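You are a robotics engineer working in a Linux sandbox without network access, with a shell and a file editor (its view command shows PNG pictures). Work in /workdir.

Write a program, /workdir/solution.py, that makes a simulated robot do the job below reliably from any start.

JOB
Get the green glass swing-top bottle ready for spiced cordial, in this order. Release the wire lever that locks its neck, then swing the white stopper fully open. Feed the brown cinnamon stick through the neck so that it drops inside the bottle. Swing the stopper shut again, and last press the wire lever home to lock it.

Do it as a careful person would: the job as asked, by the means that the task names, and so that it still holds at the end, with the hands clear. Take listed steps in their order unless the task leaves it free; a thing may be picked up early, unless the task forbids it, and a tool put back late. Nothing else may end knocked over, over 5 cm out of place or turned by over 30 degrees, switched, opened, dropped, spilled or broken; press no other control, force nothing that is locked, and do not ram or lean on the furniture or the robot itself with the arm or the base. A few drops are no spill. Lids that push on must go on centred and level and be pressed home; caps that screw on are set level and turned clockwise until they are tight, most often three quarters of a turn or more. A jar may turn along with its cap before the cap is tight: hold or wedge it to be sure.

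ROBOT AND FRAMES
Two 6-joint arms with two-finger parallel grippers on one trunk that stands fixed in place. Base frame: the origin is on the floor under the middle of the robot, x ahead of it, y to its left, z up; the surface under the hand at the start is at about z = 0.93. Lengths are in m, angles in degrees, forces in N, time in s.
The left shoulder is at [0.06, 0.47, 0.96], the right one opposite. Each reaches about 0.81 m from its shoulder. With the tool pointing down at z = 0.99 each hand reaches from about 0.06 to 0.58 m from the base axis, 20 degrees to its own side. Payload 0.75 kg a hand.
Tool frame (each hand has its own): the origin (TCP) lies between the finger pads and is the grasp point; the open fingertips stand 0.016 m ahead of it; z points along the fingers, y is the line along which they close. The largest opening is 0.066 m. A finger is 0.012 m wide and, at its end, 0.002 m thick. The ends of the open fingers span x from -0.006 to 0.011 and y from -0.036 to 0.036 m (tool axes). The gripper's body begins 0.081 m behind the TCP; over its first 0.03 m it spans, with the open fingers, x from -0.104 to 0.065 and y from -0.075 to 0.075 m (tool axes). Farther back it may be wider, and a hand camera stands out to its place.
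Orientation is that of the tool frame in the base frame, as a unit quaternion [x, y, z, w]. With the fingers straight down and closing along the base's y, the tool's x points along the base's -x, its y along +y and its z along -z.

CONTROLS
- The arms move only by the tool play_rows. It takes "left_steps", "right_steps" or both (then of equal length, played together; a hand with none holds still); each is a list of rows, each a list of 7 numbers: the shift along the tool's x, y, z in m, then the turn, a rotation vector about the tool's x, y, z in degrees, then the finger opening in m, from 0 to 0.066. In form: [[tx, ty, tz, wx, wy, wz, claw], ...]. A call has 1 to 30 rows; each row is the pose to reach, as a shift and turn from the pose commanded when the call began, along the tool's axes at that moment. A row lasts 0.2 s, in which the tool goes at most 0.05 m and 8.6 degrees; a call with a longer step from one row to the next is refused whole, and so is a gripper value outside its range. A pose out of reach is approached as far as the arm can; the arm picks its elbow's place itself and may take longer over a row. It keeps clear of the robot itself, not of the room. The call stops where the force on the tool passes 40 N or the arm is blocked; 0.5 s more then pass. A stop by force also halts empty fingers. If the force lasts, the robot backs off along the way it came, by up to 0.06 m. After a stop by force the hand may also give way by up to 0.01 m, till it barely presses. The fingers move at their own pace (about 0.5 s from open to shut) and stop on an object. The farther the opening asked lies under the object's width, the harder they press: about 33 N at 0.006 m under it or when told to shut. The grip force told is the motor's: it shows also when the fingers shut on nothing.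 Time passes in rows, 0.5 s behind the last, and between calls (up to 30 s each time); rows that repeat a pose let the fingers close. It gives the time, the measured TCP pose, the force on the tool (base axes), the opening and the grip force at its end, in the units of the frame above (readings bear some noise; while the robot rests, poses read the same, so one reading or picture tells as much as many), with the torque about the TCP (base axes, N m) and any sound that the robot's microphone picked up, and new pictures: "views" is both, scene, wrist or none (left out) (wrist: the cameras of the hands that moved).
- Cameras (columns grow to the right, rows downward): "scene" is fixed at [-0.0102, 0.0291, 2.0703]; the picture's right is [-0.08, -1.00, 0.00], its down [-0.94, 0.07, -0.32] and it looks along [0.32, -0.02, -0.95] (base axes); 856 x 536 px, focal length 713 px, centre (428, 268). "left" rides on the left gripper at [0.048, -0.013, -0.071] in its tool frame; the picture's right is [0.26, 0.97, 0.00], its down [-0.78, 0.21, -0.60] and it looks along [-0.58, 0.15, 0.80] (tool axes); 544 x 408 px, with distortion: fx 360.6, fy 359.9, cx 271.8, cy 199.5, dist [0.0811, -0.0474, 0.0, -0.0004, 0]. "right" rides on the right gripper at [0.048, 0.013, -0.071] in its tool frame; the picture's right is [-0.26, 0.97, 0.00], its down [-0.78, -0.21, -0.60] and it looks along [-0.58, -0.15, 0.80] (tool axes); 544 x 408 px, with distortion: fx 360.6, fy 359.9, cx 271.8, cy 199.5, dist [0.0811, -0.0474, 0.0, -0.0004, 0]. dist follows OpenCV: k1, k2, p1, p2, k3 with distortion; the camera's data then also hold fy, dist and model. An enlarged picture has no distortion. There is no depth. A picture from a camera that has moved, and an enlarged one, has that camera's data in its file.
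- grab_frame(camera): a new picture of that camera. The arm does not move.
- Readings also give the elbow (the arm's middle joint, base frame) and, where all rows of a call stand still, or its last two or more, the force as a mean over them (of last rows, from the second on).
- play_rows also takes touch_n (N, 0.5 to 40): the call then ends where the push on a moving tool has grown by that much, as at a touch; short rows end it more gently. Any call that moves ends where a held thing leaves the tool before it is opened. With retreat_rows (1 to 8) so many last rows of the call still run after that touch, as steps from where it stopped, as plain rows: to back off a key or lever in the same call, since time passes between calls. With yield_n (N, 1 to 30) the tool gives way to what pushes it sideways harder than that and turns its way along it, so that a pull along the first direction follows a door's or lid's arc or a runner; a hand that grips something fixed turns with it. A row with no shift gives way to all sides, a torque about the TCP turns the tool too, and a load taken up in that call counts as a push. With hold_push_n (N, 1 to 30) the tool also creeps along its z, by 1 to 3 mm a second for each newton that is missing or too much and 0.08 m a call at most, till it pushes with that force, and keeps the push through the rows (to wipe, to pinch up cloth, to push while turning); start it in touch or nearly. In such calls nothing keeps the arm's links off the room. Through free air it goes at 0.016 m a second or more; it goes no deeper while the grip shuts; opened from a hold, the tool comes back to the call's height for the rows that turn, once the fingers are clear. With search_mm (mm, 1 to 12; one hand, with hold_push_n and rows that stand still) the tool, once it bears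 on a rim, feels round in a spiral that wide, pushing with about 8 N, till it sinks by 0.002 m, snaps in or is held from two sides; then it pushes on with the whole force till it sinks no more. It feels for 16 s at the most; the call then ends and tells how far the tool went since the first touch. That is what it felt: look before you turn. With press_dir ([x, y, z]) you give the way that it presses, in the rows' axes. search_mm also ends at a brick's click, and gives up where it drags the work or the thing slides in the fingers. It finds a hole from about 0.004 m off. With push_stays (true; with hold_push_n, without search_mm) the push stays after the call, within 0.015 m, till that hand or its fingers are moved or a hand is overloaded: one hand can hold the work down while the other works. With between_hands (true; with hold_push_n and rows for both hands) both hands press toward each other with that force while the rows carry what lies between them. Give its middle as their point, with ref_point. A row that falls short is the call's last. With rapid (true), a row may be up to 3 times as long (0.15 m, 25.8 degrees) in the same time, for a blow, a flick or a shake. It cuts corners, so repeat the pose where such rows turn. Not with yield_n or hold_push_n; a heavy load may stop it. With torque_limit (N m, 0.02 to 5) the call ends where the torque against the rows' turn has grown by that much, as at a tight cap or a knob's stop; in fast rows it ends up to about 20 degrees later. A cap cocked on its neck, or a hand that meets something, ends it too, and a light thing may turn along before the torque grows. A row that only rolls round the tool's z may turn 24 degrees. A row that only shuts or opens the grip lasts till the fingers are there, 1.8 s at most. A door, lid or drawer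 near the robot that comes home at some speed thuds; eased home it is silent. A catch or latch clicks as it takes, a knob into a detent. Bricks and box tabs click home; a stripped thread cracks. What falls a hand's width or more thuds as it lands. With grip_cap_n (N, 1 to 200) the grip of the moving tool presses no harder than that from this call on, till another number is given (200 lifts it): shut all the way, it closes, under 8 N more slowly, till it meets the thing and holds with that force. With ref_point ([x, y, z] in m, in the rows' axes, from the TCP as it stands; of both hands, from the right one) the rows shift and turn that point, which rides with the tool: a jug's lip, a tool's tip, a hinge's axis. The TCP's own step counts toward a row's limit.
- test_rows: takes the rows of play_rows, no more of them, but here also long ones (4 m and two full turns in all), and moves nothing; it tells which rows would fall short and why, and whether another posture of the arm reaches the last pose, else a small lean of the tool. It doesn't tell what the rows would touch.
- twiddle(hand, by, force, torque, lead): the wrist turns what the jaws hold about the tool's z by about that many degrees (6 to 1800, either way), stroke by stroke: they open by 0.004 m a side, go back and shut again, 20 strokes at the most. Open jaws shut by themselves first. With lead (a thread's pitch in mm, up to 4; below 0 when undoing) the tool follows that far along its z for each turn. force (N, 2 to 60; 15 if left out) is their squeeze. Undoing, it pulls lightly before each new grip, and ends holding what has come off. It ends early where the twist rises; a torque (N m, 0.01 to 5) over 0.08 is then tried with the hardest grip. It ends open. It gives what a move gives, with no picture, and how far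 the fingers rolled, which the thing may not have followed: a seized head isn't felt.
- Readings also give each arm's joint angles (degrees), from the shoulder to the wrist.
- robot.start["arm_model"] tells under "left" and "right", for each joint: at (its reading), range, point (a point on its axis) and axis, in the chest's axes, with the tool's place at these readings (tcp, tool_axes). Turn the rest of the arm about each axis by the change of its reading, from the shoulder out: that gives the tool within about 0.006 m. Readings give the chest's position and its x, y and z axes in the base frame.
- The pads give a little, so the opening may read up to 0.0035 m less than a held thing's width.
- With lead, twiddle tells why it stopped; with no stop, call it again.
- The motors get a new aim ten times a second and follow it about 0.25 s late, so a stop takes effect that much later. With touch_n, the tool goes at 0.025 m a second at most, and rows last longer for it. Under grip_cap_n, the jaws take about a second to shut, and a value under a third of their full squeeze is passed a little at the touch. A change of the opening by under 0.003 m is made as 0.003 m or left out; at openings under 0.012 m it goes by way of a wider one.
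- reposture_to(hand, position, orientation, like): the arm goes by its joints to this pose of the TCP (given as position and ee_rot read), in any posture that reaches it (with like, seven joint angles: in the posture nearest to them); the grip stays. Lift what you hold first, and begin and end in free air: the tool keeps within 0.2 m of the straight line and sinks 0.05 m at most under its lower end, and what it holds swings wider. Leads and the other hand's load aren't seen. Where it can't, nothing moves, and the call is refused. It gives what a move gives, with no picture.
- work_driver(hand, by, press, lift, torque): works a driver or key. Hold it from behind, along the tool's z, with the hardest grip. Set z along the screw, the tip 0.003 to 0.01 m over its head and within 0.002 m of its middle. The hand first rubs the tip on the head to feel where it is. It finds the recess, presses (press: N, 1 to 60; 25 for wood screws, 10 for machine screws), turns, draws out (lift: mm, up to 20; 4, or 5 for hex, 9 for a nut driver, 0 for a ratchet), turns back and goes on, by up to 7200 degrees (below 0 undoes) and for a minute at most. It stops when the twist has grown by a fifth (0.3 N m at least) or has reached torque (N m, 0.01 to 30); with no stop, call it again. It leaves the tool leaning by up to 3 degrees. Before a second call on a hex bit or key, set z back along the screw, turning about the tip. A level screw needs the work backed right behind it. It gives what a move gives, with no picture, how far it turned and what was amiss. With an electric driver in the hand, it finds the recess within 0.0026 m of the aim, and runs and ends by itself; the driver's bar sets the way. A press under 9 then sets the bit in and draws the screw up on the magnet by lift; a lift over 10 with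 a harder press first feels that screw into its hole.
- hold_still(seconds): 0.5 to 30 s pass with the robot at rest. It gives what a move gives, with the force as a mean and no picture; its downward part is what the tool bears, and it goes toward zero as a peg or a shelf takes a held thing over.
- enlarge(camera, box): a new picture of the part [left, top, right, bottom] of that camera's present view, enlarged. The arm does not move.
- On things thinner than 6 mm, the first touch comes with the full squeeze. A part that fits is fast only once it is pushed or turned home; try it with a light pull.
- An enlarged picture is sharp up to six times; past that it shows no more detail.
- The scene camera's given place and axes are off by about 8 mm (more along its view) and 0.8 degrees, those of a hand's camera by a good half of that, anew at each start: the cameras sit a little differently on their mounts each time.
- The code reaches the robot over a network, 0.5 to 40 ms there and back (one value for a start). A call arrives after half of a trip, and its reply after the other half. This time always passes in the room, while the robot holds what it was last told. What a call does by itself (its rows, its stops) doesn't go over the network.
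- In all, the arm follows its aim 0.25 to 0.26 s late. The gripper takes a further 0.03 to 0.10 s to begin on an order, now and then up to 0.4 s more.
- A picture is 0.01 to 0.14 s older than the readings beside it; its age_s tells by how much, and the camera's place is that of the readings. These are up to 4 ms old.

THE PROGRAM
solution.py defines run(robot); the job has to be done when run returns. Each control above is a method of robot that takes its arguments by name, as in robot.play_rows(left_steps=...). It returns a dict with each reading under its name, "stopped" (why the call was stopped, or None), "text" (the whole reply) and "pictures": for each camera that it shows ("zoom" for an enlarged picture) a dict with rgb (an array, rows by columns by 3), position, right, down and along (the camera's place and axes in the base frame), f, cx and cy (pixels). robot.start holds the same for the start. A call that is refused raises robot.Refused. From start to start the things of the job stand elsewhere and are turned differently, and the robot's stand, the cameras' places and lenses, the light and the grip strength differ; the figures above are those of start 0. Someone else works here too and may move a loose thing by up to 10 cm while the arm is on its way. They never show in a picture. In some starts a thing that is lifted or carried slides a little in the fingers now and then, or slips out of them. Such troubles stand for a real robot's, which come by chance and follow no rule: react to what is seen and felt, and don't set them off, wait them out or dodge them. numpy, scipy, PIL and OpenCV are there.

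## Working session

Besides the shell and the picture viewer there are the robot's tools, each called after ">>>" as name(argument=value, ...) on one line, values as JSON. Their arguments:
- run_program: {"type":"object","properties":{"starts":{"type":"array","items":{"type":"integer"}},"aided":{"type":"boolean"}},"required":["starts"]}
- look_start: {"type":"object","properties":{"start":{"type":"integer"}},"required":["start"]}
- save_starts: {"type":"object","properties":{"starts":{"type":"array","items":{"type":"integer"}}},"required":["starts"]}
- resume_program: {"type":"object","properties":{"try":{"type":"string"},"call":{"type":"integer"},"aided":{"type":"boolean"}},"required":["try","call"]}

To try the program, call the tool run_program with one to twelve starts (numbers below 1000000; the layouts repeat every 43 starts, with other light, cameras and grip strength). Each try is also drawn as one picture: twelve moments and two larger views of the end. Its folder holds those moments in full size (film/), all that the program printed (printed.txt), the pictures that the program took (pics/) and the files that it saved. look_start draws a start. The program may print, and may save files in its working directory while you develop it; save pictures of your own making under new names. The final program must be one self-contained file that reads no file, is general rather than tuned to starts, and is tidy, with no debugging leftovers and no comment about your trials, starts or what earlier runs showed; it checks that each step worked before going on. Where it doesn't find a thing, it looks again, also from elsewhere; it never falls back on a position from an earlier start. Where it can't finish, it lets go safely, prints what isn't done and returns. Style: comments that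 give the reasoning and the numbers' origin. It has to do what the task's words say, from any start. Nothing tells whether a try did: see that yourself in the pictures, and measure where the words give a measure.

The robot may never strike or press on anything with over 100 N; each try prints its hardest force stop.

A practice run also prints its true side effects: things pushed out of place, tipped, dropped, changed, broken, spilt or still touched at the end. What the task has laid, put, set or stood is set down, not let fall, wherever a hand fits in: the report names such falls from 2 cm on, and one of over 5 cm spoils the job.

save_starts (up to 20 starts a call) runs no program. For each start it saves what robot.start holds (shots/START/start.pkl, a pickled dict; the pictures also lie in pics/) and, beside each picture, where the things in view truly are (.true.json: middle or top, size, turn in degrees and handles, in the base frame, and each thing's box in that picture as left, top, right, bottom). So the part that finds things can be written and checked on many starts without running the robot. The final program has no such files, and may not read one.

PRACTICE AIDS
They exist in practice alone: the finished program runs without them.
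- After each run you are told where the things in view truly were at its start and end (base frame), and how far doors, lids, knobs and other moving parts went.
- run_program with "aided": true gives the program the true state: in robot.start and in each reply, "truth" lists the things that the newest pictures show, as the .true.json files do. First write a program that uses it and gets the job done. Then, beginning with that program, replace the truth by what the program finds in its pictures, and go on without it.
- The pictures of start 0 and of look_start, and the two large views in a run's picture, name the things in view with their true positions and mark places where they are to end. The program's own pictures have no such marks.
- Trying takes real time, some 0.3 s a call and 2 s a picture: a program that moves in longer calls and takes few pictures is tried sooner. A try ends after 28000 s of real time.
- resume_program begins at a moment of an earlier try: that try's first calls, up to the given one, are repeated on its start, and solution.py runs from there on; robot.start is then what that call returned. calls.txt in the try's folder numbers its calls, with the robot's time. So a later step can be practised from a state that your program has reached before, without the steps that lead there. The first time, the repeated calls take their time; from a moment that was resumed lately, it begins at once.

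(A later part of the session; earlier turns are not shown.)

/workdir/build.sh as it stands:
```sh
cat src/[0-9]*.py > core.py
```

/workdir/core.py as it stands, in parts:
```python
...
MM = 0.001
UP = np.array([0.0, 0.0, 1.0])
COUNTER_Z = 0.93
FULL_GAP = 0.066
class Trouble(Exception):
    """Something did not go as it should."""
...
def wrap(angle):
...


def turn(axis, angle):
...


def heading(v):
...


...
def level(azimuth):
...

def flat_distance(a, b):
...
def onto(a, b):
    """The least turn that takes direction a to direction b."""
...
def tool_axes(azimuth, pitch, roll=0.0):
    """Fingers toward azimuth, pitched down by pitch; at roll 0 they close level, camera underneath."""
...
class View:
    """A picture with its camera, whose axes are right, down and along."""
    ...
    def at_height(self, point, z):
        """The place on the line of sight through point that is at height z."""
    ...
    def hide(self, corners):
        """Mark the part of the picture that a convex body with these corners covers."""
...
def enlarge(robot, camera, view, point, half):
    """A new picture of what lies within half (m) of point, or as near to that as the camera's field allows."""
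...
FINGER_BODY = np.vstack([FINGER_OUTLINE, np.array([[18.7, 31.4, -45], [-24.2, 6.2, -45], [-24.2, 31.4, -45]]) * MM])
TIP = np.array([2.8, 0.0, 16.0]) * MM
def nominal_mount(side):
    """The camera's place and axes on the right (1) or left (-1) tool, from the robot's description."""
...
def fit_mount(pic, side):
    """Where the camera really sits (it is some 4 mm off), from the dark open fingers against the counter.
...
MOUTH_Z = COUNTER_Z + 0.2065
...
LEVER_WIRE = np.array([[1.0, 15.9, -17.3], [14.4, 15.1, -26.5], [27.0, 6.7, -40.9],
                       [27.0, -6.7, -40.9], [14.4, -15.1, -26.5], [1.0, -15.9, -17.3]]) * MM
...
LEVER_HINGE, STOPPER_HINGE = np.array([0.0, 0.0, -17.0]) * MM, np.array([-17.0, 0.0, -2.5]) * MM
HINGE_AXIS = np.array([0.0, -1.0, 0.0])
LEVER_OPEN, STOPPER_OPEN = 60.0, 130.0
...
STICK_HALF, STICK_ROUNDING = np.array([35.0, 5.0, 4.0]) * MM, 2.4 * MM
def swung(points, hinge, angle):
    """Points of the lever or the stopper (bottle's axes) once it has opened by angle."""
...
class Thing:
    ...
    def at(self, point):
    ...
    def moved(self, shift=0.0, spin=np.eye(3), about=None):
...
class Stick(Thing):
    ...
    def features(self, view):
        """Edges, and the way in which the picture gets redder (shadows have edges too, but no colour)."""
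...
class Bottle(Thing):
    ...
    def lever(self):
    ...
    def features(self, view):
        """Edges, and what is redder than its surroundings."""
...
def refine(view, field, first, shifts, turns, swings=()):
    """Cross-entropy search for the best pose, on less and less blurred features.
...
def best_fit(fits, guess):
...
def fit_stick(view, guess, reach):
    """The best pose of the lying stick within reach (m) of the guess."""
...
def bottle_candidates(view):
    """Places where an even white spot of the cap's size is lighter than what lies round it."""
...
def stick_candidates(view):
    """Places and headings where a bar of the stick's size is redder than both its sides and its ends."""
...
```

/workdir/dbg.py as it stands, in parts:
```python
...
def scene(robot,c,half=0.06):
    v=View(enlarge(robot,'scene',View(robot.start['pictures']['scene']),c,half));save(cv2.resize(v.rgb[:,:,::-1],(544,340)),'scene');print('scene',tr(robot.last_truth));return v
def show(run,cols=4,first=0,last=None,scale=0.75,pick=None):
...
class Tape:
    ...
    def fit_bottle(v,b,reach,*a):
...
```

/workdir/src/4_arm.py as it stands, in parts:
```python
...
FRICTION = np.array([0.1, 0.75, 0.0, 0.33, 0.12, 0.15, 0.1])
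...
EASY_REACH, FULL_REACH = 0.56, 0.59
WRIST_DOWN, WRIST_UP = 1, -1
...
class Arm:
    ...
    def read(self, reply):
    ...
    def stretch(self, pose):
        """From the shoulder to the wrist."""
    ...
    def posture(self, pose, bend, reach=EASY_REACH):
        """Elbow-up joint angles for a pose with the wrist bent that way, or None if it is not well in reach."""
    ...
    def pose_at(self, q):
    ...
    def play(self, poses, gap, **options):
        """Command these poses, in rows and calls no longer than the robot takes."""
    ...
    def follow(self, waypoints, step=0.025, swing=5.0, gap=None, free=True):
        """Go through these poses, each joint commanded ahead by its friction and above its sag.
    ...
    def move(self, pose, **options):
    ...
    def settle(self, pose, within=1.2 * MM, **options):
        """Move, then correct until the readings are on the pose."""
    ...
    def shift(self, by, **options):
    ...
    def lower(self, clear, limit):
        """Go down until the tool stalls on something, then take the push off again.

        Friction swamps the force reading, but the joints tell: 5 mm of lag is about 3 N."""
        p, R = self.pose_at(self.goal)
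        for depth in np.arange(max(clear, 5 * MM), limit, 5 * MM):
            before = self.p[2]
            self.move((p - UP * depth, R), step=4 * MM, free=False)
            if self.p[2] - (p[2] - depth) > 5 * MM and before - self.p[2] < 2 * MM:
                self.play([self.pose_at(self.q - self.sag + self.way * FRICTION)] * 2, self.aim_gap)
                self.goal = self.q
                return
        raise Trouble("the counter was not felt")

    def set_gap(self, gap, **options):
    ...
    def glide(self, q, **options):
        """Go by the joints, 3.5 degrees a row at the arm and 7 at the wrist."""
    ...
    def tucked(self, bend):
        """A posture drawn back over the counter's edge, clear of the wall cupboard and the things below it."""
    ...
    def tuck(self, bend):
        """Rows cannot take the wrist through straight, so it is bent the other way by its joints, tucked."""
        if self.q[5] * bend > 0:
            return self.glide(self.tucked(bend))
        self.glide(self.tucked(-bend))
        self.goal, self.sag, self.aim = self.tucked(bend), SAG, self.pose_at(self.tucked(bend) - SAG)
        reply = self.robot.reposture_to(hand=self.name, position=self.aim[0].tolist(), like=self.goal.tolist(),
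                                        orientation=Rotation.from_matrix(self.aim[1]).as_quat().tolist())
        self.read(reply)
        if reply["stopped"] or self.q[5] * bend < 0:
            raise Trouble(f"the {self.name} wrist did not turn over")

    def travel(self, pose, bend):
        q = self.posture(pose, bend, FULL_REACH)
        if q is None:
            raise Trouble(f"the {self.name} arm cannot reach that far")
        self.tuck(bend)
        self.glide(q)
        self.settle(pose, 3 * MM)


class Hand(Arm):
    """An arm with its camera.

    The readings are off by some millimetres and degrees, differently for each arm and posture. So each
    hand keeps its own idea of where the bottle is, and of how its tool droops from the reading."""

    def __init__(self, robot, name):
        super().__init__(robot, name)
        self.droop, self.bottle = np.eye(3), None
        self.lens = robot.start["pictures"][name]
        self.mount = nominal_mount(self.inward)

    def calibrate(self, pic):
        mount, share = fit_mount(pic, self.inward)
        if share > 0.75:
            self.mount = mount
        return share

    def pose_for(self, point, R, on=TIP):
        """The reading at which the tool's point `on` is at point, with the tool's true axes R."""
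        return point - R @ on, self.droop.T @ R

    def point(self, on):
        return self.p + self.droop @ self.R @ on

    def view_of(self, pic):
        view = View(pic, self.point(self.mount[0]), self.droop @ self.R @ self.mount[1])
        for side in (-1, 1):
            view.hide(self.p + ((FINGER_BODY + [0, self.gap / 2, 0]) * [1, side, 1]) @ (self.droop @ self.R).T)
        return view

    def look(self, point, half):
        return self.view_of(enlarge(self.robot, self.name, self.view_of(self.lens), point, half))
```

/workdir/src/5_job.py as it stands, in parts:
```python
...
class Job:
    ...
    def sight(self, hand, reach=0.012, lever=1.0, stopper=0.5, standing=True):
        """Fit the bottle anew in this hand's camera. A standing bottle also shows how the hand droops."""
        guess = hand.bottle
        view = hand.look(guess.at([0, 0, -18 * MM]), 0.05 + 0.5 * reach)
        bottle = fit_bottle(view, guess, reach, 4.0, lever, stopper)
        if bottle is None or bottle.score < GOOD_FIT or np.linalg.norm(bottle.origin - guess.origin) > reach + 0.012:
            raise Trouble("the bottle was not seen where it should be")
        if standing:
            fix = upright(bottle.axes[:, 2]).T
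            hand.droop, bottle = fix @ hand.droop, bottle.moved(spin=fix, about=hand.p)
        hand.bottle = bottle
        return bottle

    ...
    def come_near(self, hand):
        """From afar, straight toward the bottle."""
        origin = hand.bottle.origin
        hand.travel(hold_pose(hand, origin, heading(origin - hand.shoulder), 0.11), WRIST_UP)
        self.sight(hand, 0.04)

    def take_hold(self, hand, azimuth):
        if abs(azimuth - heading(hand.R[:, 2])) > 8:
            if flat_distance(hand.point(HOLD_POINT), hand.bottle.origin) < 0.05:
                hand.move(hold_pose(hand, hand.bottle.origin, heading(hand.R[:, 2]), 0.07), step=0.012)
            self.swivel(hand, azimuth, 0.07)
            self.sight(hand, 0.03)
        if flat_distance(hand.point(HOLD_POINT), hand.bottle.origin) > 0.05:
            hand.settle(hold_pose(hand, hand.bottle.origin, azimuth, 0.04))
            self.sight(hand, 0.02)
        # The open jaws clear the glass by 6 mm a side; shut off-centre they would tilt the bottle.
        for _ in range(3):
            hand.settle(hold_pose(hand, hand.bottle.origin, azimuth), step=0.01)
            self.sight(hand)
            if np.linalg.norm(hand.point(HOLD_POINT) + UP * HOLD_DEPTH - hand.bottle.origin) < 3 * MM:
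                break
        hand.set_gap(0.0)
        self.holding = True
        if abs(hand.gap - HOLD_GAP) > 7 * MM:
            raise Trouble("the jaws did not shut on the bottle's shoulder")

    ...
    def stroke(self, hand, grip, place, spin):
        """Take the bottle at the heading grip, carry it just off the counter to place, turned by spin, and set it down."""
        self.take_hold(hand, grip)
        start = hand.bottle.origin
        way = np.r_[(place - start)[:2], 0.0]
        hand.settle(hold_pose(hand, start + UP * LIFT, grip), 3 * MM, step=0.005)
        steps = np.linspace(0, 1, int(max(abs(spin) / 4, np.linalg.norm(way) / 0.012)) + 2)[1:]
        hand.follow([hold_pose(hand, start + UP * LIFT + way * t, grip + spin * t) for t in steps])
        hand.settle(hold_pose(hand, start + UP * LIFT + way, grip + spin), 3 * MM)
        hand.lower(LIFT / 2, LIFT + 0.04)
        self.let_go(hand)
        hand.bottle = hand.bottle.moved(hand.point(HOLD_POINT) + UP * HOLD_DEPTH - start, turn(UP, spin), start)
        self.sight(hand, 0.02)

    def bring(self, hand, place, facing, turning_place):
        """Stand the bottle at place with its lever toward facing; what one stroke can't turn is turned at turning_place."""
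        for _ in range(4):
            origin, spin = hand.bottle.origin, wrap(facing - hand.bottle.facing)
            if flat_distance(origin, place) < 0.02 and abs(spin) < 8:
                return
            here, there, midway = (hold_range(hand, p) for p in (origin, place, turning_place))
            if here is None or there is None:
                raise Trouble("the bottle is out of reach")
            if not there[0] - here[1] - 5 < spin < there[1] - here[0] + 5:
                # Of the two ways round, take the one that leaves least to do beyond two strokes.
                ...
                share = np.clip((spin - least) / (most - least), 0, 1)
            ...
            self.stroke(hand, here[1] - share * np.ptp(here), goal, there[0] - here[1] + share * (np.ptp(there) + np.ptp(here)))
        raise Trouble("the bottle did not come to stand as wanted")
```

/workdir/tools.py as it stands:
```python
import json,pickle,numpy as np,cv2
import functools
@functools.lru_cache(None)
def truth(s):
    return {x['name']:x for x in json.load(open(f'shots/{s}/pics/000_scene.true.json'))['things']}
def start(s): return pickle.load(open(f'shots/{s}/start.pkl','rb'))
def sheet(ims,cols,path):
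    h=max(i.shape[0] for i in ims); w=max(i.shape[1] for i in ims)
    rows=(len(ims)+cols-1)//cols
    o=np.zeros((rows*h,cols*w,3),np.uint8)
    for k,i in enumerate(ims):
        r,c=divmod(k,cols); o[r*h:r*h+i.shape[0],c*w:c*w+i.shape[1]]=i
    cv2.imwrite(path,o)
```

View /workdir/tmp/a.png

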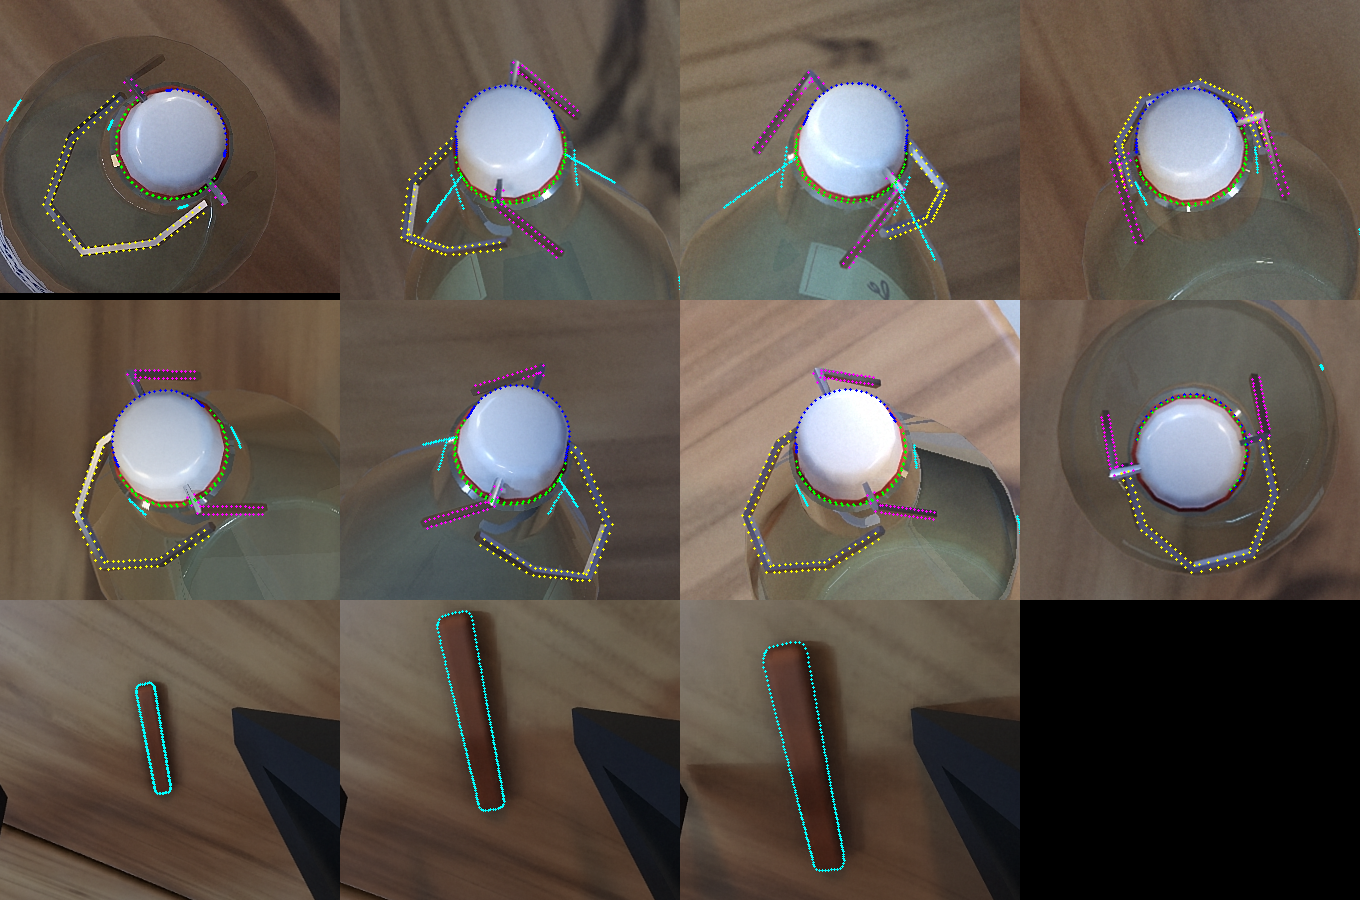

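```bash
cd /workdir
rm src/5_job.py; python3 - <<'E'
s=open('src/4_arm.py').read()
a=s.index('class Hand(Arm):')
s=s[:a]+'''class Hand(Arm):
    """An arm with its camera.

    The readings are off by some millimetres and degrees, differently for each arm and posture. So each
    hand keeps its own idea of where the bottle is, and of how its tool droops from the reading."""

    def __init__(self, robot, name):
        super().__init__(robot, name)
        self.droop, self.bottle = np.eye(3), None
        self.lens, self.mount = robot.start["pictures"][name], nominal_mount(self.inward)
        self.calibrated = False
        self.calibrate(self.lens)

    @property
    def axes(self):
        return self.droop @ self.R

    def point(self, on):
        return self.p + np.asarray(on) @ self.axes.T

    def pose_for(self, point, R, on=TIP):
        """The reading at which the tool's point `on` is at point, with the tool's true axes R."""
        return point - R @ on, self.droop.T @ R

    def calibrate(self, pic):
        mount, share = fit_mount(pic, self.inward)
        if share > 0.7:
            self.mount, self.calibrated = mount, True

    def grab(self):
        return self.robot.grab_frame(camera=self.name)["pictures"][self.name]

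    def view_of(self, pic):
        view = View(pic, self.point(self.mount[0]), self.axes @ self.mount[1])
        for side in (-1, 1):
            view.hide(self.point((FINGER_BODY + [0, self.gap / 2, 0]) * [1, side, 1]))
        return view

    def look(self, point, half):
        return self.view_of(enlarge(self.robot, self.name, self.view_of(self.lens), point, half))

    def turn_wrist_over(self, bend):
        super().turn_wrist_over(bend)
        self.droop = np.eye(3)


'''
s=s.replace('''        """Rows cannot take the wrist through straight, so it is bent the other way by its joints, tucked."""
        if self.q[5] * bend > 0:
            return self.glide(self.tucked(bend))
        self.glide(self.tucked(-bend))
        self.goal''','''        self.glide(self.tucked(np.sign(self.q[5])))
        if self.q[5] * bend < 0:
            self.turn_wrist_over(bend)

    def turn_wrist_over(self, bend):
        """Rows cannot take the wrist through straight, so the arm goes from tuck to tuck by its joints."""
        self.goal''')
s=s.replace('''        self.settle(pose, 3 * MM)

''','''        self.settle(pose, 3 * MM)

    def go_home(self):
        if np.abs(self.q - self.home).max() > 5:
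            self.tuck(WRIST_DOWN)
            self.glide(self.home)

''')
s=s.replace('''                self.play([self.pose_at(self.q - self.sag + self.way * FRICTION)] * 2, self.aim_gap)
                self.goal = self.q
                return
        raise Trouble("the counter was not felt")
''','''                return self.rest()
        raise Trouble("the counter was not felt")

    def rest(self):
        """Command the arm to where it is: under a command that leads, the joints would slowly creep."""
        self.goal, self.way = self.q, np.zeros(7)
        self.play([self.pose_at(self.q - self.sag)] * 2, self.aim_gap)
''')
s=s.replace("Go down until the tool stalls on something, then take the push off again.","Go down (freely for clear, limit at most) until the tool stalls on something, then ease off.")
open('src/4_arm.py','w').write(s)
E
cat > src/5_poses.py <<'E'
# ---------------------------------------------------------------- where the hands go

# The body (68 mm) is wider than the jaws, so the bottle is held by its shoulder, below the lever.
HOLD_DEPTH, HOLD_POINT, HOLD_GAP = 65 * MM, np.array([2.8, 0.0, 4.0]) * MM, 53 * MM
# Headings of the fingers, counted from the lever's side. The two hands come from opposite sides: the
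# stopper is taken along its hinge; the lever and the mouth from a little more in front, clear of the glass.
HOLD_SIDE, STOPPER_SIDE, LEVER_SIDE = -45.0, 90.0, 125.0
# The lever is worked with one corner of the lower finger, jaws open so that the camera sees past them.
FINGER_CORNER = np.array([-2.2, 33.0, 16.0]) * MM
# Its way (x, z in the bottle's axes): in between the glass and the lever's bar, then up just inside the
# bar's arc, and on a little past the open stop to make up for the arm's softness.
LEVER_LIFT = np.array([[22.8, -47], [23.5, -41], [26, -36], [28, -28], [29, -18], [29, 2]]) * MM
# The stick is pinched this far from the end that goes in first: farther out, the camera would not see that end.
PINCH, STICK_OUT = np.array([2.8, 0.0, 12.0]) * MM, 25 * MM
# Where both arms reach the bottle well, and all the places to choose from if the stick lies too near.
BEST_PLACE = np.array([0.42, 0.04, MOUTH_Z])
PLACES = [np.array([x, y, MOUTH_Z]) for x in np.arange(0.38, 0.53, 0.02) for y in np.arange(-0.08, 0.17, 0.02)]


def hold_pose(hand, origin, azimuth, back=0.0):
    """Level fingers round the bottle's shoulder, or drawn back and a little up from there."""
    R = tool_axes(azimuth, 0)
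    return hand.pose_for(origin - UP * (HOLD_DEPTH - 0.2 * back) - R[:, 2] * back, R, HOLD_POINT)


def hold_range(hand, origin):
    """The least and greatest heading in which the hand can hold a bottle there, keeping to its own side."""
    for reach in (EASY_REACH, FULL_REACH - 0.005):
        headings = [a for a in np.arange(-20.0, 101.0, 2.5) * hand.inward
                    if all(hand.posture(hold_pose(hand, origin, a, back), WRIST_UP, reach) is not None for back in (0, 0.07))]
        if headings:
            return np.array([min(headings), max(headings)])
    return None


def lever_pose(hand, bottle, x, z, back=0.0):
    R = bottle.axes @ tool_axes(LEVER_SIDE, 0, -90)
    return hand.pose_for(bottle.at([x, -2 * MM, z]) - R[:, 2] * back, R, FINGER_CORNER)


def press_pose(hand, bottle, angle, down=0.0, back=0.0):
    """The finger's underside on the lever's bar: its corner 5 mm inside it, its top face 8 mm above."""
    x, _, z = swung(LEVER_WIRE[2], LEVER_HINGE, angle)
    return lever_pose(hand, bottle, x - 5 * MM, z + 8 * MM - down, back)


def stopper_pose(hand, bottle, angle, back=0.0):
    """The fingertips on the cap's front and back, between the legs of its bail and 6 mm past its middle."""
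    R = bottle.axes @ turn(HINGE_AXIS, angle) @ tool_axes(STOPPER_SIDE, 0)
    return hand.pose_for(bottle.at(swung([0, 6 * MM - back, 8 * MM], STOPPER_HINGE, angle)), R)


def pick_pose(hand, stick, tilt, lean, back=0.0):
    """The fingertips on the counter astride the stick, the camera on the side of its leading end.

    The hand tilts along the stick and leans across it; drawn back, it shifts to keep all of it in view."""
    ahead = level(stick.facing)
    R = turn(ahead, lean) @ tool_axes(stick.facing + 180, 90 + tilt)
    spot = stick.origin + ahead * (STICK_HALF[0] - STICK_OUT) - UP * STICK_HALF[2]
    return hand.pose_for(spot - R[:, 2] * back + R[:, 0] * 0.4 * back, R)


def as_picked(tilt):
    """The stick in the tool's axes, as pick_pose means to get it."""
    axes = tool_axes(180, 90 + tilt).T
    return Stick(PINCH - axes[:, 0] * (STICK_HALF[0] - STICK_OUT), axes)


def stick_out(held):
    return float((held.origin - PINCH) @ held.axes[:, 0] + STICK_HALF[0])


def feed_pose(hand, bottle, held, side, height, back=0.0, aside=0.0):
    """The held stick upright on the neck's axis (or back and aside from it), the pinch at that height."""
    R = tool_axes(side, 0)
    R = bottle.axes @ onto(R @ held.axes[:, 0], -UP) @ R
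    pinch = held.at([STICK_HALF[0] - stick_out(held), 0, 0])
    return hand.pose_for(bottle.at(UP * height - level(side) * back - level(side + 90) * aside), R, pinch)


def feed_side(hand, bottle, held):
    """The side from which the hand gets over the mouth without its wrist going straight; None if none."""
    for side in np.arange(LEVER_SIDE, 80, -10):
        postures = [hand.posture(feed_pose(hand, bottle, held, side, 0.035, back), WRIST_DOWN, reach)
                    for back, reach in ((0.0, FULL_REACH - 0.01), (0.16, EASY_REACH))]
        if all(q is not None and q[5] > 20 for q in postures):
            return side
    return None


def work_facing(left, right, place):
    """How to turn a bottle at that place for the work; None if the arms can't do it all there.

    The right arm is best off with its fingers turned some 50 degrees inward at the lever, less when stretched."""
    for inward in (50, 45, 40, 35, 30):
        facing = heading(place - right.shoulder) + inward - LEVER_SIDE
        bottle = Bottle(place, turn(UP, facing))
        poses = [press_pose(right, bottle, 70), stopper_pose(right, bottle, 0), stopper_pose(right, bottle, 135)]
        if (all(right.posture(pose, WRIST_UP) is not None for pose in poses)
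                and left.posture(hold_pose(left, place, facing + HOLD_SIDE), WRIST_UP) is not None):
            return facing
    return None


# The fingers and the gripper's body as boxes in the tool's axes, from the robot's description, drawn
# out to cover the way down to the stick.
HAND_BOXES = np.array([[[-0.02, -0.05, -0.08], [0.05, 0.05, 0.016]], [[-0.104, -0.075, -0.3], [0.095, 0.075, -0.08]]])


def clearance(right, pose, bottle):
    """How far the right hand and forearm at pose keep from the bottle and the left hand that holds it."""
    # Balls: up the bottle, round its lever and open stopper, and along the left hand.
    back = -level(bottle.facing + HOLD_SIDE)
    centres = [bottle.origin - UP * z for z in (0.0, 0.06, 0.12, 0.18)]
    centres += [bottle.origin - UP * HOLD_DEPTH + back * d for d in (0.05, 0.12, 0.2)]
    radii = np.array([0.05, 0.045, 0.04, 0.04, 0.06, 0.095, 0.09])
    local = ((centres - pose[0]) @ pose[1])[:, None]
    to_hand = np.linalg.norm(local - np.clip(local, HAND_BOXES[:, 0], HAND_BOXES[:, 1]), axis=-1).min(1) - radii
    # The arm swings in from the right, so the bottle has to be to the left of it or beyond its wrist.
    wrist = right.stretch(pose)
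    beyond, beside, _ = (bottle.origin - right.shoulder - wrist) @ turn(UP, heading(wrist))
    return min(to_hand.min(), max(beyond, beside) - 0.1)


def pick_choices(right, stick):
    """The ways in which the right hand can take the stick, as (cost, stick led by either end, tilt, lean)."""
    choices = []
    for led in (stick, stick.moved(spin=turn(UP, 180))):
        for tilt in range(-30, 31, 6):
            for lean in range(-36, 37, 6):
                q, above = (right.posture(pick_pose(right, led, tilt, lean, back), WRIST_DOWN, reach)
                            for back, reach in ((0.0, EASY_REACH), (0.07, FULL_REACH - 0.01)))
                if q is not None and above is not None and q[5] > 20:
                    # Upright is best; the wrist should also end up near the roll in which it will feed (-100).
                    choices.append(((tilt / 12) ** 2 + (lean / 12) ** 2 + ((q[6] + 60) / 150) ** 2, led, tilt, lean))
    return sorted(choices, key=lambda choice: choice[0])


def best_pick(right, choices, bottle, margin):
    return next((choice for choice in choices if clearance(right, pick_pose(right, *choice[1:]), bottle) > margin
                 and feed_side(right, bottle, as_picked(choice[2])) is not None), None)


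def work_stand(left, right, stick):
    """Where and how the bottle should stand for the work, leaving room to pick up the stick."""
    choices = pick_choices(right, stick)
    for margin in (0.05, 0.03):
        least, stand = np.inf, None
        for place in sorted(PLACES, key=lambda p: flat_distance(p, BEST_PLACE)):
            cost = flat_distance(place, BEST_PLACE) / 0.04
            facing = work_facing(left, right, place) if cost < least else None
            if facing is not None:
                bottle = Bottle(place, turn(UP, facing))
                pick = best_pick(right, choices, bottle, margin)
                if pick is not None and cost + pick[0] < least:
                    least, stand = cost + pick[0], bottle
        if stand is not None:
            return stand
    raise Trouble("the stick lies where the right hand cannot get at it")


E
cat > src/6_job.py <<'E'
# ---------------------------------------------------------------- the job

# True fits score 0.4 to 0.7; a wrong place scores under 0.25 as a bottle, wood grain up to 0.45 as a stick.
BOTTLE_FIT, STICK_FIT, HELD_FIT = 0.3, 0.5, 0.3
# Enough to clear the counter in spite of the arm's errors, and too little to topple if it slips.
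LIFT = 18 * MM
# The jaws' full squeeze carries the bottle; about a third of it does for the cap and the brittle stick.
FULL_GRIP, LIGHT_GRIP = 200, 14
ATTEMPTS = 6


class Job:
    def __init__(self, robot):
        self.robot = robot
        self.left, self.right = Hand(robot, "left"), Hand(robot, "right")
        self.scene = View(robot.start["pictures"]["scene"])
        self.bottle = self.stick = None     # as last seen by any camera
        self.stood = None                   # the bottle where it was first taken hold of
        self.holder = None                  # the hand whose jaws are shut on the bottle
        self.held = None                    # the stick in the right tool's axes, while it is held

    # ------------------------------------------------------------ finding things

    def overviews(self):
        """Pictures of the counter, each with a way to enlarge it: from the scene camera, then from the free hands."""
        pic = self.robot.grab_frame(camera="scene")["pictures"]["scene"]
        yield View(pic), lambda point, half: View(enlarge(self.robot, "scene", self.scene, point, half))
        for hand in (self.right, self.left):
            if hand is not self.holder:
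                for azimuth in (45, 15):
                    # The camera looks 36 degrees ahead of the fingers, so this sees past the wall cupboard.
                    q = hand.home.copy()
                    q[[0, 5]] = azimuth, 90
                    hand.go_home() if azimuth == 45 else None
                    hand.glide(q)
                    yield hand.view_of(hand.grab()), hand.look
                hand.glide(hand.home)

    def find_bottle(self):
        known = self.bottle
        for view, zoom in self.overviews():
            # With its stopper open it shows no white cap, so it is also sought round its last place.
            guesses = [(guess, 0.025) for guess in bottle_candidates(view)] + ([(known, 0.12)] if known else [])
            for guess, reach in guesses[::-1 if known and known.stopper > 30 else 1]:
                guess = Bottle(guess.origin, np.eye(3), known.angles if known else (0, 0))
                close = zoom(guess.origin, 0.035 + reach)
                bottle = fit_bottle(close, guess, reach, 1.5, (1.0, 1.0), any_facing=True)
                if bottle.score > BOTTLE_FIT:
                    self.bottle = Bottle(close.at_height(bottle.origin, MOUTH_Z), turn(UP, bottle.facing), guess.angles)
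                    return
        raise Trouble("the bottle was not found")

    def stick_in(self, view, zoom):
        """The stick lying on the counter in this picture, or None."""
        for guess in stick_candidates(view):
            close = zoom(guess.origin, 0.06)
            stick = fit_stick(close, guess, 0.012)
            if stick.score > STICK_FIT and flat_distance(stick.origin, self.bottle.origin) > 0.03:
                return Stick(close.at_height(stick.origin, COUNTER_Z + STICK_HALF[2]), turn(UP, stick.facing))
        return None

    def find_stick(self):
        self.stick = next(filter(None, (self.stick_in(*overview) for overview in self.overviews())), None)
        if self.stick is None:
            raise Trouble("the cinnamon stick was not found")

    def sight(self, hand, reach=0.012, doubt=None, standing=True, any_facing=False):
        """Fit the bottle anew in this hand's camera; doubt names a hinge that may be anywhere in its swing.

        A standing bottle is upright, so its seeming lean shows how the hand droops."""
        origin, axes, (lever, stopper) = hand.bottle.origin, hand.bottle.axes, self.bottle.angles
        view = hand.look(origin - axes[:, 2] * 18 * MM, 0.05 + 0.5 * reach)
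        if self.held and hand is self.right:
            view.hide(hand.point(self.held.at(np.sign(Stick.corners) * STICK_HALF)))
        angles, swings = {None: ([(lever, stopper)], (1.0, 1.0)),
                          "lever": ([(a, stopper) for a in (0, 20, 40, LEVER_OPEN)], (8.0, 1.0)),
                          "stopper": ([(lever, a) for a in np.linspace(0, STOPPER_OPEN, 6)], (3.0, 10.0))}[doubt]
        bottle = best_fit([fit_bottle(view, Bottle(origin, axes, a), reach, 4.0, swings, any_facing) for a in angles], hand.bottle)
        if bottle.score < BOTTLE_FIT or np.linalg.norm(bottle.origin - origin) > reach + 0.012:
            raise Trouble("the bottle was not seen where it should be")
        if standing:
            fix = onto(bottle.axes[:, 2], UP)
            hand.droop, bottle = fix @ hand.droop, bottle.moved(spin=fix, about=hand.p)
        bottle.angles = np.clip(bottle.angles if doubt else self.bottle.angles, 0, (LEVER_OPEN, STOPPER_OPEN))
        self.bottle = hand.bottle = bottle
        return bottle

    def sight_stick(self, guess, reach):
        stick = fit_stick(self.right.look(guess.origin, 0.045 + reach), guess, reach)
        if stick.score < STICK_FIT:
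            raise Trouble("the stick was not seen where it should be")
        return stick

    def sight_held(self):
        """See how the stick sits in the fingers: it may have slid along itself or swung about the pinch."""
        hand = self.right
        guess = Stick(hand.point(self.held.origin), hand.axes @ self.held.axes)
        view = hand.look(hand.point(PINCH + self.held.axes[:, 0] * 0.018), 0.025)
        field, shifts = guess.features(view), guess.axes.T * np.array([[3.0], [0.4], [1.0]]) * MM
        stick = best_fit([refine(view, field, guess.moved(guess.axes[:, 0] * slid * MM), shifts, (2.0, 3.0, 0.5))
                          for slid in (-12, -6, 0, 6, 12)], guess)
        if stick.score < HELD_FIT or not 5 * MM < hand.gap < 13 * MM:
            raise Trouble("the stick is not in the fingers")
        self.held = Stick((stick.origin - hand.p) @ hand.axes, hand.axes.T @ stick.axes)

    # ------------------------------------------------------------ moving the bottle

    def come_near(self, hand):
        """From afar, straight toward the bottle."""
        hand.bottle = self.bottle
        hand.travel(hold_pose(hand, self.bottle.origin, heading(self.bottle.origin - hand.shoulder), 0.11), WRIST_UP)
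        self.sight(hand, 0.04)

    def take_hold(self, hand, azimuth):
        def distance():
            return flat_distance(hand.point(HOLD_POINT), hand.bottle.origin)

        now = heading(hand.axes[:, 2])
        if abs(azimuth - now) > 8:
            # Over a wide swivel the arm's error changes by more than the jaws clear the glass.
            hand.move(hold_pose(hand, hand.bottle.origin, now, max(distance(), 0.07)), step=0.012)
            steps, far = np.linspace(0, 1, int(abs(azimuth - now) / 5) + 2)[1:], distance()
            hand.follow([hold_pose(hand, hand.bottle.origin, now + (azimuth - now) * t, far + (0.07 - far) * t) for t in steps], swing=6)
            self.sight(hand, 0.03)
        if distance() > 0.05:
            hand.settle(hold_pose(hand, hand.bottle.origin, azimuth, 0.04), 2 * MM)
            self.sight(hand, 0.02)
        # The open jaws clear the glass by 6 mm a side; shut off-centre they would tilt the bottle.
        for _ in range(3):
            hand.settle(hold_pose(hand, hand.bottle.origin, azimuth), step=0.01)
            self.sight(hand)
            if np.linalg.norm(hand.point(HOLD_POINT) + UP * HOLD_DEPTH - hand.bottle.origin) < 3 * MM:
                break
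        self.holder, self.stood = hand, self.stood or hand.bottle
        hand.set_gap(0.0, grip_cap_n=FULL_GRIP)
        if abs(hand.gap - HOLD_GAP) > 7 * MM:
            raise Trouble("the jaws did not shut on the bottle's shoulder")

    def let_go(self):
        if self.holder:
            self.holder.set_gap(FULL_GAP)
            self.holder = None

    def stroke(self, hand, grip, place, spin):
        """Take the bottle at the heading grip, carry it just off the counter to place, turned by spin, and set it down."""
        self.take_hold(hand, grip)
        start = hand.bottle.origin + UP * LIFT
        way = np.r_[(place - start)[:2], 0.0]
        self.lifted = True
        hand.settle(hold_pose(hand, start, grip), 3 * MM, step=0.005)
        steps = np.linspace(0, 1, int(max(abs(spin) / 4, np.linalg.norm(way) / 0.012)) + 2)[1:]
        hand.follow([hold_pose(hand, start + way * t, grip + spin * t) for t in steps])
        hand.settle(hold_pose(hand, start + way, grip + spin), 3 * MM)
        hand.bottle = hand.bottle.moved(UP * LIFT + way, turn(UP, spin))
        self.set_down(hand)
        self.sight(hand, 0.02)

    def set_down(self, hand):
        before = hand.p
        hand.lower(0.0, LIFT + 0.04)
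        hand.bottle, self.lifted = hand.bottle.moved(hand.p - before), False
        self.let_go()

    def bring(self, hand, goal, turning_place):
        """Stand the bottle as goal stands. What one stroke cannot turn is turned at turning_place first."""
        for _ in range(4):
            origin, spin = hand.bottle.origin, wrap(goal.facing - hand.bottle.facing)
            if flat_distance(origin, goal.origin) < 0.015 and abs(spin) < 6:
                return
            place, (here, there, midway) = goal.origin, (hold_range(hand, p) for p in (origin, goal.origin, turning_place))
            if here is None or there is None:
                raise Trouble("the bottle is out of reach")
            if not there[0] - here[1] - 4 < spin < there[1] - here[0] + 4:
                # Go the way round that suits two strokes better, and share the turn between them.
                least, most = midway[0] - here[1] + there[0] - midway[1], midway[1] - here[0] + there[1] - midway[0]
                spin = min(spin, spin - 360 * np.sign(spin), key=lambda s: abs(2 * s - least - most))
                spin = np.interp(spin, (least, most), (midway[0] - here[1], midway[1] - here[0]))
                place, there = turning_place, midway
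            # Both ends of the stroke keep equally far, in proportion, from the ends of their ranges.
            span = (there[0] - here[1], there[1] - here[0] + 1e-6)
            self.stroke(hand, np.interp(spin, span, here[::-1]), place, np.clip(spin, *span))
        raise Trouble("the bottle did not come to stand as wanted")

    def steady(self, anew=False):
        """Have the left hand hold the bottle, stood where the right one can work on it."""
        if self.holder and not anew:
            return
        left = self.left
        if left.bottle is None:
            self.find_bottle()
        if self.stick is None:
            self.find_stick()
        stand = work_stand(left, self.right, self.stick)
        self.right.go_home()
        if self.holder:
            self.let_go()
            self.sight(left)
        else:
            self.come_near(left)
        self.bring(left, stand, stand.origin)
        self.take_hold(left, left.bottle.facing + HOLD_SIDE)
        left.rest()
        self.right.bottle = None

    # ------------------------------------------------------------ lever and stopper

    def approach(self, pose, doubt):
        """Bring the right hand to 2 cm from pose(bottle, back), looking at the bottle on the way."""
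        hand = self.right
        if hand.bottle is None:
            hand.bottle = self.left.bottle
            hand.travel(pose(hand.bottle, 0.09), WRIST_UP)
        else:
            hand.settle(pose(hand.bottle, 0.06), 3 * MM)
        self.sight(hand, 0.04, doubt)
        hand.settle(pose(hand.bottle, 0.022))
        self.sight(hand, 0.015)

    def release_lever(self):
        self.steady()
        hand = self.right
        self.approach(lambda bottle, back: lever_pose(hand, bottle, *LEVER_LIFT[0], back), "lever")
        bottle = hand.bottle
        hand.settle(lever_pose(hand, bottle, *LEVER_LIFT[0]), step=0.006)
        hand.follow([lever_pose(hand, bottle, *point) for point in LEVER_LIFT[1:]], step=0.003, free=False)
        hand.follow([lever_pose(hand, bottle, *LEVER_LIFT[-2], back) for back in (0.0, 0.035)], step=0.008)
        if self.sight(hand, doubt="lever").lever < LEVER_OPEN - 8:
            raise Trouble("the lever did not come up")

    def swing_stopper(self, target):
        """Pinch the cap and roll it about its hinge, 5 degrees past the stop for the arm's softness."""
        def room(angle):
            # Open, the cap lies close by the neck: one finger has to go in between them.
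            return 0.032 if angle > 60 else 0.044

        self.steady()
        hand = self.right
        self.approach(lambda bottle, back: stopper_pose(hand, bottle, self.bottle.stopper, back), "stopper")
        bottle, way = hand.bottle, 1 if target else -1
        hand.set_gap(room(bottle.stopper))
        hand.settle(stopper_pose(hand, bottle, bottle.stopper), step=0.006)
        hand.set_gap(0.0, grip_cap_n=LIGHT_GRIP)
        if abs(hand.gap - 0.022) > 0.005:
            raise Trouble("the fingers did not get the stopper")
        # The last 20 degrees go slowly, to ease it onto its stop.
        angles = np.r_[np.arange(bottle.stopper, target - 20 * way, 5 * way), np.arange(target - 20 * way, target + 6 * way, 2 * way)]
        hand.follow([stopper_pose(hand, bottle, a) for a in angles if (a - bottle.stopper) * way > 0], swing=6, free=False)
        hand.set_gap(room(target))
        hand.move(stopper_pose(hand, bottle, target, 0.035), step=0.008)
        hand.set_gap(FULL_GAP)
        if abs(self.sight(hand, 0.015, "stopper").stopper - target) > 6:
            raise Trouble("the stopper did not go all the way")
        self.bottle.angles[1] = target

    def open_stopper(self):
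        self.swing_stopper(STOPPER_OPEN)

    def shut_stopper(self):
        self.swing_stopper(0.0)

    def lock_lever(self):
        self.steady()
        hand, above = self.right, LEVER_OPEN + 14
        self.approach(lambda bottle, back: press_pose(hand, bottle, above, back=back), "lever")
        bottle = hand.bottle
        hand.settle(press_pose(hand, bottle, above), step=0.006)
        hand.sounds.clear()
        hand.follow([press_pose(hand, bottle, a) for a in np.arange(above - 4, -1, -5)], step=0.003, free=False)
        for down in np.arange(2, 16, 3) * MM:
            clicked = "click" in " ".join(hand.sounds)
            hand.move(press_pose(hand, bottle, 0, down), step=0.002, free=False)
            if clicked:
                break
        hand.follow([press_pose(hand, bottle, 15, back=back) for back in (0.0, 0.035)], step=0.008)
        if self.sight(hand, doubt="lever").lever > 5:
            raise Trouble("the lever did not lock")
        self.bottle.angles[0] = 0.0

    # ------------------------------------------------------------ the stick

    def pick_stick(self):
        hand = self.right
        self.withdraw(hand)
        self.find_stick()
        pick = best_pick(hand, pick_choices(hand, self.stick), self.left.bottle, 0.02)
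        if pick is None:
            self.steady(anew=True)
            pick = best_pick(hand, pick_choices(hand, self.stick), self.left.bottle, 0.01)
        if pick is None:
            raise Trouble("there is no room to pick up the stick")
        _, stick, tilt, lean = pick
        hand.travel(pick_pose(hand, stick, tilt, lean, 0.07), WRIST_DOWN)
        stick = self.sight_stick(stick, 0.04)
        hand.settle(pick_pose(hand, stick, tilt, lean, 0.025), 2 * MM)
        stick = self.sight_stick(stick, 0.012)
        # Half open, a leaning hand's lower finger meets the counter hardly before the other.
        p, R = pick_pose(hand, stick, tilt, lean)
        hand.settle((p + UP * 0.015, R), gap=0.026)
        hand.lower(0.01, 0.04)
        hand.set_gap(0.0, grip_cap_n=LIGHT_GRIP)
        self.held = as_picked(tilt)
        hand.shift(UP * 0.02 - hand.axes[:, 2] * 0.04, step=0.01)
        self.sight_held()

    def feed_stick(self):
        self.steady()
        if self.held is None:
            self.pick_stick()
        hand = self.right
        hand.bottle = self.left.bottle
        side = feed_side(hand, hand.bottle, self.held) or LEVER_SIDE - 20

        def pose(height, back=0.0, aside=0.0):
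            return feed_pose(hand, hand.bottle, self.held, side, height, back, aside)

        # The hand turns level well away from the bottle, and all the way over the counter.
        q = hand.posture(pose(0.035, 0.16), WRIST_DOWN, FULL_REACH)
        if q is None:
            raise Trouble("the stick cannot be brought upright to the mouth")
        hand.glide(q)
        # Beside the neck, the camera sees it all between the stick and the edge of its picture.
        for back, reach in ((0.075, 0.04), (0.042, 0.012)):
            hand.settle(pose(0.0, back, 0.014), 2 * MM)
            self.sight(hand, reach)
        self.sight_held()
        over = stick_out(self.held) + 6 * MM
        hand.follow([pose(over + 6 * MM, 0.042), pose(over + 6 * MM)], step=0.012)
        hand.settle(pose(over), 0.8 * MM)
        self.sight(hand, 0.006, standing=False)
        self.sight_held()
        hand.move(pose(12 * MM - 14 * MM * min(self.held.axes[2, 0], 0)), step=0.003, free=False)
        self.sight_held()
        hand.set_gap(0.02)
        self.held = None
        hand.shift(UP * 0.015 - hand.axes[:, 2] * 0.04, step=0.01)
        hand.set_gap(FULL_GAP)

    # ------------------------------------------------------------ finishing and recovering

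    def withdraw(self, hand):
        """Straight back from the bottle, then home, out of the scene camera's way."""
        if np.abs(hand.q - hand.home).max() > 5:
            if flat_distance(hand.p, self.bottle.origin) < 0.1:
                hand.shift(UP * 0.01 - hand.axes[:, 2] * (0.11 - flat_distance(hand.p, self.bottle.origin)), step=0.012)
            hand.go_home()
        hand.bottle = None

    def put_back(self):
        self.withdraw(self.right)
        left = self.left
        self.let_go()
        self.sight(left)
        self.bring(left, self.stood, left.bottle.origin)
        self.withdraw(left)
E
sh build.sh
cat > t3.py <<'E'
from dbg import *
import time
class Rb: start=start(0)
L,R=Hand(Rb,'left'),Hand(Rb,'right')
for s in range(43):
    T=truth(s);t=T['cinnamon stick'];k=Stick(np.array(t['centre']),turn(UP,t['yaw']+90));t0=time.time()
    try: b=work_stand(L,R,k)
    except Trouble as e: print(s,e);continue
    c=best_pick(R,pick_choices(R,k),b,0.02);P=pick_pose(R,*c[1:]);q=R.posture(P,1);held=as_picked(c[2]);side=feed_side(R,b,held)
    # clearance on the ways
    qa=R.posture(pick_pose(R,*c[1:],0.07),1,FULL_REACH);ql=R.posture((P[0]+UP*0.02-P[1][:,2]*0.04,P[1]),1,0.6);qs=R.posture(feed_pose(R,b,held,side,0.035,0.16),1,FULL_REACH)
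    w1=[R.pose_at(R.tucked(1)*(1-u)+qa*u) for u in np.linspace(0,1,20)];w2=[R.pose_at(ql*(1-u)+qs*u) for u in np.linspace(0,1,20)]
    mill=np.array(T['coffee mill crank']['centre'])+[0,0.056,0] if 'coffee mill crank' in T else None
    def mc(p):
        loc=((np.array([[*mill[:2],z] for z in (0.96,1.0,1.04,1.06)])-p[0])@p[1])[:,None];B=HAND_BOXES.copy();B[1,1,0]=0.065;B[1,0,2]=-0.24
        return np.linalg.norm(loc-np.clip(loc,B[:,0],B[:,1]),axis=-1).min()-0.07
    print(s,b.origin[:2],round(b.facing),'tilt',c[2],'lean',c[3],'J7',q[6].round(),'side',side,'clr %.3f %.3f %.3f'%(clearance(R,P,b),min(clearance(R,p,b) for p in w1),min(clearance(R,p,b) for p in w2)),'z %.3f'%min(p[0][2] for p in w2),'' if mill is None else 'mill %.2f'%min(mc(p) for p in w1+w2+[P]),'%.0fs'%(time.time()-t0))
E
python3 t3.py
```

```text
0 [0.42 0.04] -25 tilt 0 lean 0 J7 -97.0 side 125.0 clr 0.093 0.115 0.082 z 1.005 mill 0.07 0s
1 [0.42 0.04] -25 tilt -18 lean 12 J7 -45.0 side 125.0 clr 0.089 0.111 0.074 z 0.996  0s
2 [0.42 0.04] -25 tilt 0 lean 0 J7 -134.0 side 125.0 clr 0.173 0.187 0.103 z 1.005 mill 0.04 0s
3 [0.42 0.04] -25 tilt -18 lean 0 J7 -11.0 side 125.0 clr 0.165 0.166 0.083 z 0.997  0s
4 [0.42 0.04] -25 tilt 0 lean 0 J7 -25.0 side 125.0 clr 0.066 0.094 0.045 z 1.005 mill 0.01 0s
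5 [0.42 0.04] -25 tilt 0 lean 0 J7 -79.0 side 125.0 clr 0.069 0.080 0.050 z 1.005  0s
6 [0.42 0.04] -25 tilt 0 lean 0 J7 33.0 side 125.0 clr 0.035 0.049 0.030 z 1.005  0s
7 [0.42 0.04] -25 tilt -30 lean 0 J7 -8.0 side 125.0 clr 0.151 0.151 0.065 z 0.981  0s
8 [0.4  0.06] -23 tilt 0 lean 0 J7 -43.0 side 125.0 clr 0.031 0.059 0.031 z 1.005 mill 0.06 0s
9 [0.42 0.04] -25 tilt 0 lean 0 J7 -87.0 side 125.0 clr 0.261 0.242 0.106 z 1.005 mill 0.06 0s
10 [0.42 0.04] -25 tilt 0 lean 18 J7 -98.0 side 125.0 clr 0.115 0.143 0.093 z 1.003  0s
11 [0.42 0.04] -25 tilt 0 lean 0 J7 -45.0 side 125.0 clr 0.118 0.137 0.086 z 1.006 mill 0.01 0s
12 [0.42 0.04] -25 tilt 0 lean 0 J7 -23.0 side 125.0 clr 0.070 0.098 0.069 z 1.005  0s
13 [0.42 0.04] -25 tilt 0 lean 0 J7 -45.0 side 125.0 clr 0.091 0.115 0.089 z 1.005 mill 0.07 0s
14 [0.44 0.06] -36 tilt 0 lean 0 J7 -77.0 side 125.0 clr 0.041 0.039 0.040 z 1.005 mill 0.05 0s
15 [0.42 0.04] -25 tilt 0 lean 0 J7 11.0 side 125.0 clr 0.153 0.153 0.092 z 1.006  0s
16 [0.4 0.1] -31 tilt -12 lean 6 J7 -46.0 side 125.0 clr 0.033 0.069 0.036 z 1.004  1s
17 [0.42 0.04] -25 tilt 0 lean 0 J7 -22.0 side 125.0 clr 0.117 0.133 0.094 z 1.005  0s
18 [0.38 0.06] -21 tilt -6 lean 0 J7 -11.0 side 125.0 clr 0.057 0.058 0.032 z 1.005 mill 0.14 0s
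19 [0.44 0.08] -35 tilt 0 lean 0 J7 7.0 side 125.0 clr 0.039 0.066 0.039 z 1.005  0s
20 [0.42 0.04] -25 tilt 0 lean 0 J7 -83.0 side 125.0 clr 0.063 0.070 0.044 z 1.005 mill 0.11 0s
21 [0.42 0.04] -25 tilt 0 lean 0 J7 -31.0 side 125.0 clr 0.142 0.167 0.098 z 1.005 mill 0.11 0s
22 [0.42 0.08] -33 tilt -12 lean 0 J7 38.0 side 125.0 clr 0.023 0.027 0.002 z 0.997 mill 0.13 0s
23 [0.38 0.1 ] -29 tilt -12 lean 0 J7 -11.0 side 125.0 clr 0.032 0.046 0.022 z 1.003 mill 0.16 0s
24 [0.4  0.04] -24 tilt 0 lean 0 J7 -3.0 side 125.0 clr 0.034 0.034 0.016 z 1.006  0s
25 [0.42 0.04] -25 tilt 0 lean 0 J7 -92.0 side 125.0 clr 0.042 0.065 0.042 z 1.005  0s
26 [0.38 0.1 ] -29 tilt 0 lean 24 J7 -92.0 side 125.0 clr 0.041 0.068 0.039 z 1.001 mill 0.17 0s
27 [0.38 0.06] -21 tilt 0 lean 0 J7 7.0 side 125.0 clr 0.038 0.038 0.016 z 1.006 mill 0.10 0s
28 [0.42 0.04] -25 tilt -6 lean 0 J7 -0.0 side 125.0 clr 0.176 0.176 0.092 z 1.004  0s
29 [0.42 0.04] -25 tilt 0 lean 0 J7 -19.0 side 125.0 clr 0.103 0.124 0.086 z 1.005  0s
30 [0.42 0.04] -25 tilt 0 lean 0 J7 -120.0 side 125.0 clr 0.113 0.122 0.083 z 1.005 mill 0.11 0s
31 [0.42 0.04] -25 tilt -6 lean 24 J7 -52.0 side 125.0 clr 0.037 0.065 0.036 z 0.991  0s
32 [0.38 0.1 ] -29 tilt 0 lean 0 J7 16.0 side 125.0 clr 0.031 0.037 0.016 z 1.006 mill 0.19 0s
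33 [0.42 0.04] -25 tilt 0 lean 0 J7 29.0 side 125.0 clr 0.065 0.094 0.056 z 1.005 mill 0.07 0s
34 [0.42 0.04] -25 tilt 0 lean 0 J7 -106.0 side 125.0 clr 0.150 0.153 0.084 z 1.006 mill 0.11 0s
35 [0.42 0.04] -25 tilt 0 lean 0 J7 -119.0 side 125.0 clr 0.141 0.115 0.074 z 1.006  0s
36 [0.44 0.06] -36 tilt 0 lean 0 J7 -94.0 side 125.0 clr 0.032 0.032 0.032 z 1.006  0s
37 [0.42 0.04] -25 tilt -18 lean 6 J7 -12.0 side 125.0 clr 0.235 0.227 0.092 z 0.992  0s
38 [0.4 0.1] -31 tilt -6 lean 0 J7 -16.0 side 125.0 clr 0.042 0.064 0.040 z 1.005  0s
39 [0.42 0.04] -25 tilt 0 lean 0 J7 -48.0 side 125.0 clr 0.077 0.105 0.067 z 1.005 mill 0.25 0s
40 [0.38 0.1 ] -29 tilt -6 lean 0 J7 -28.0 side 125.0 clr 0.052 0.076 0.050 z 1.006 mill 0.23 0s
41 [0.42 0.04] -25 tilt 0 lean 18 J7 -98.0 side 125.0 clr 0.100 0.128 0.090 z 1.003  0s
42 [0.42 0.04] -25 tilt 0 lean 0 J7 -13.0 side 125.0 clr 0.038 0.066 0.038 z 1.005 mill 0.01 0s
```

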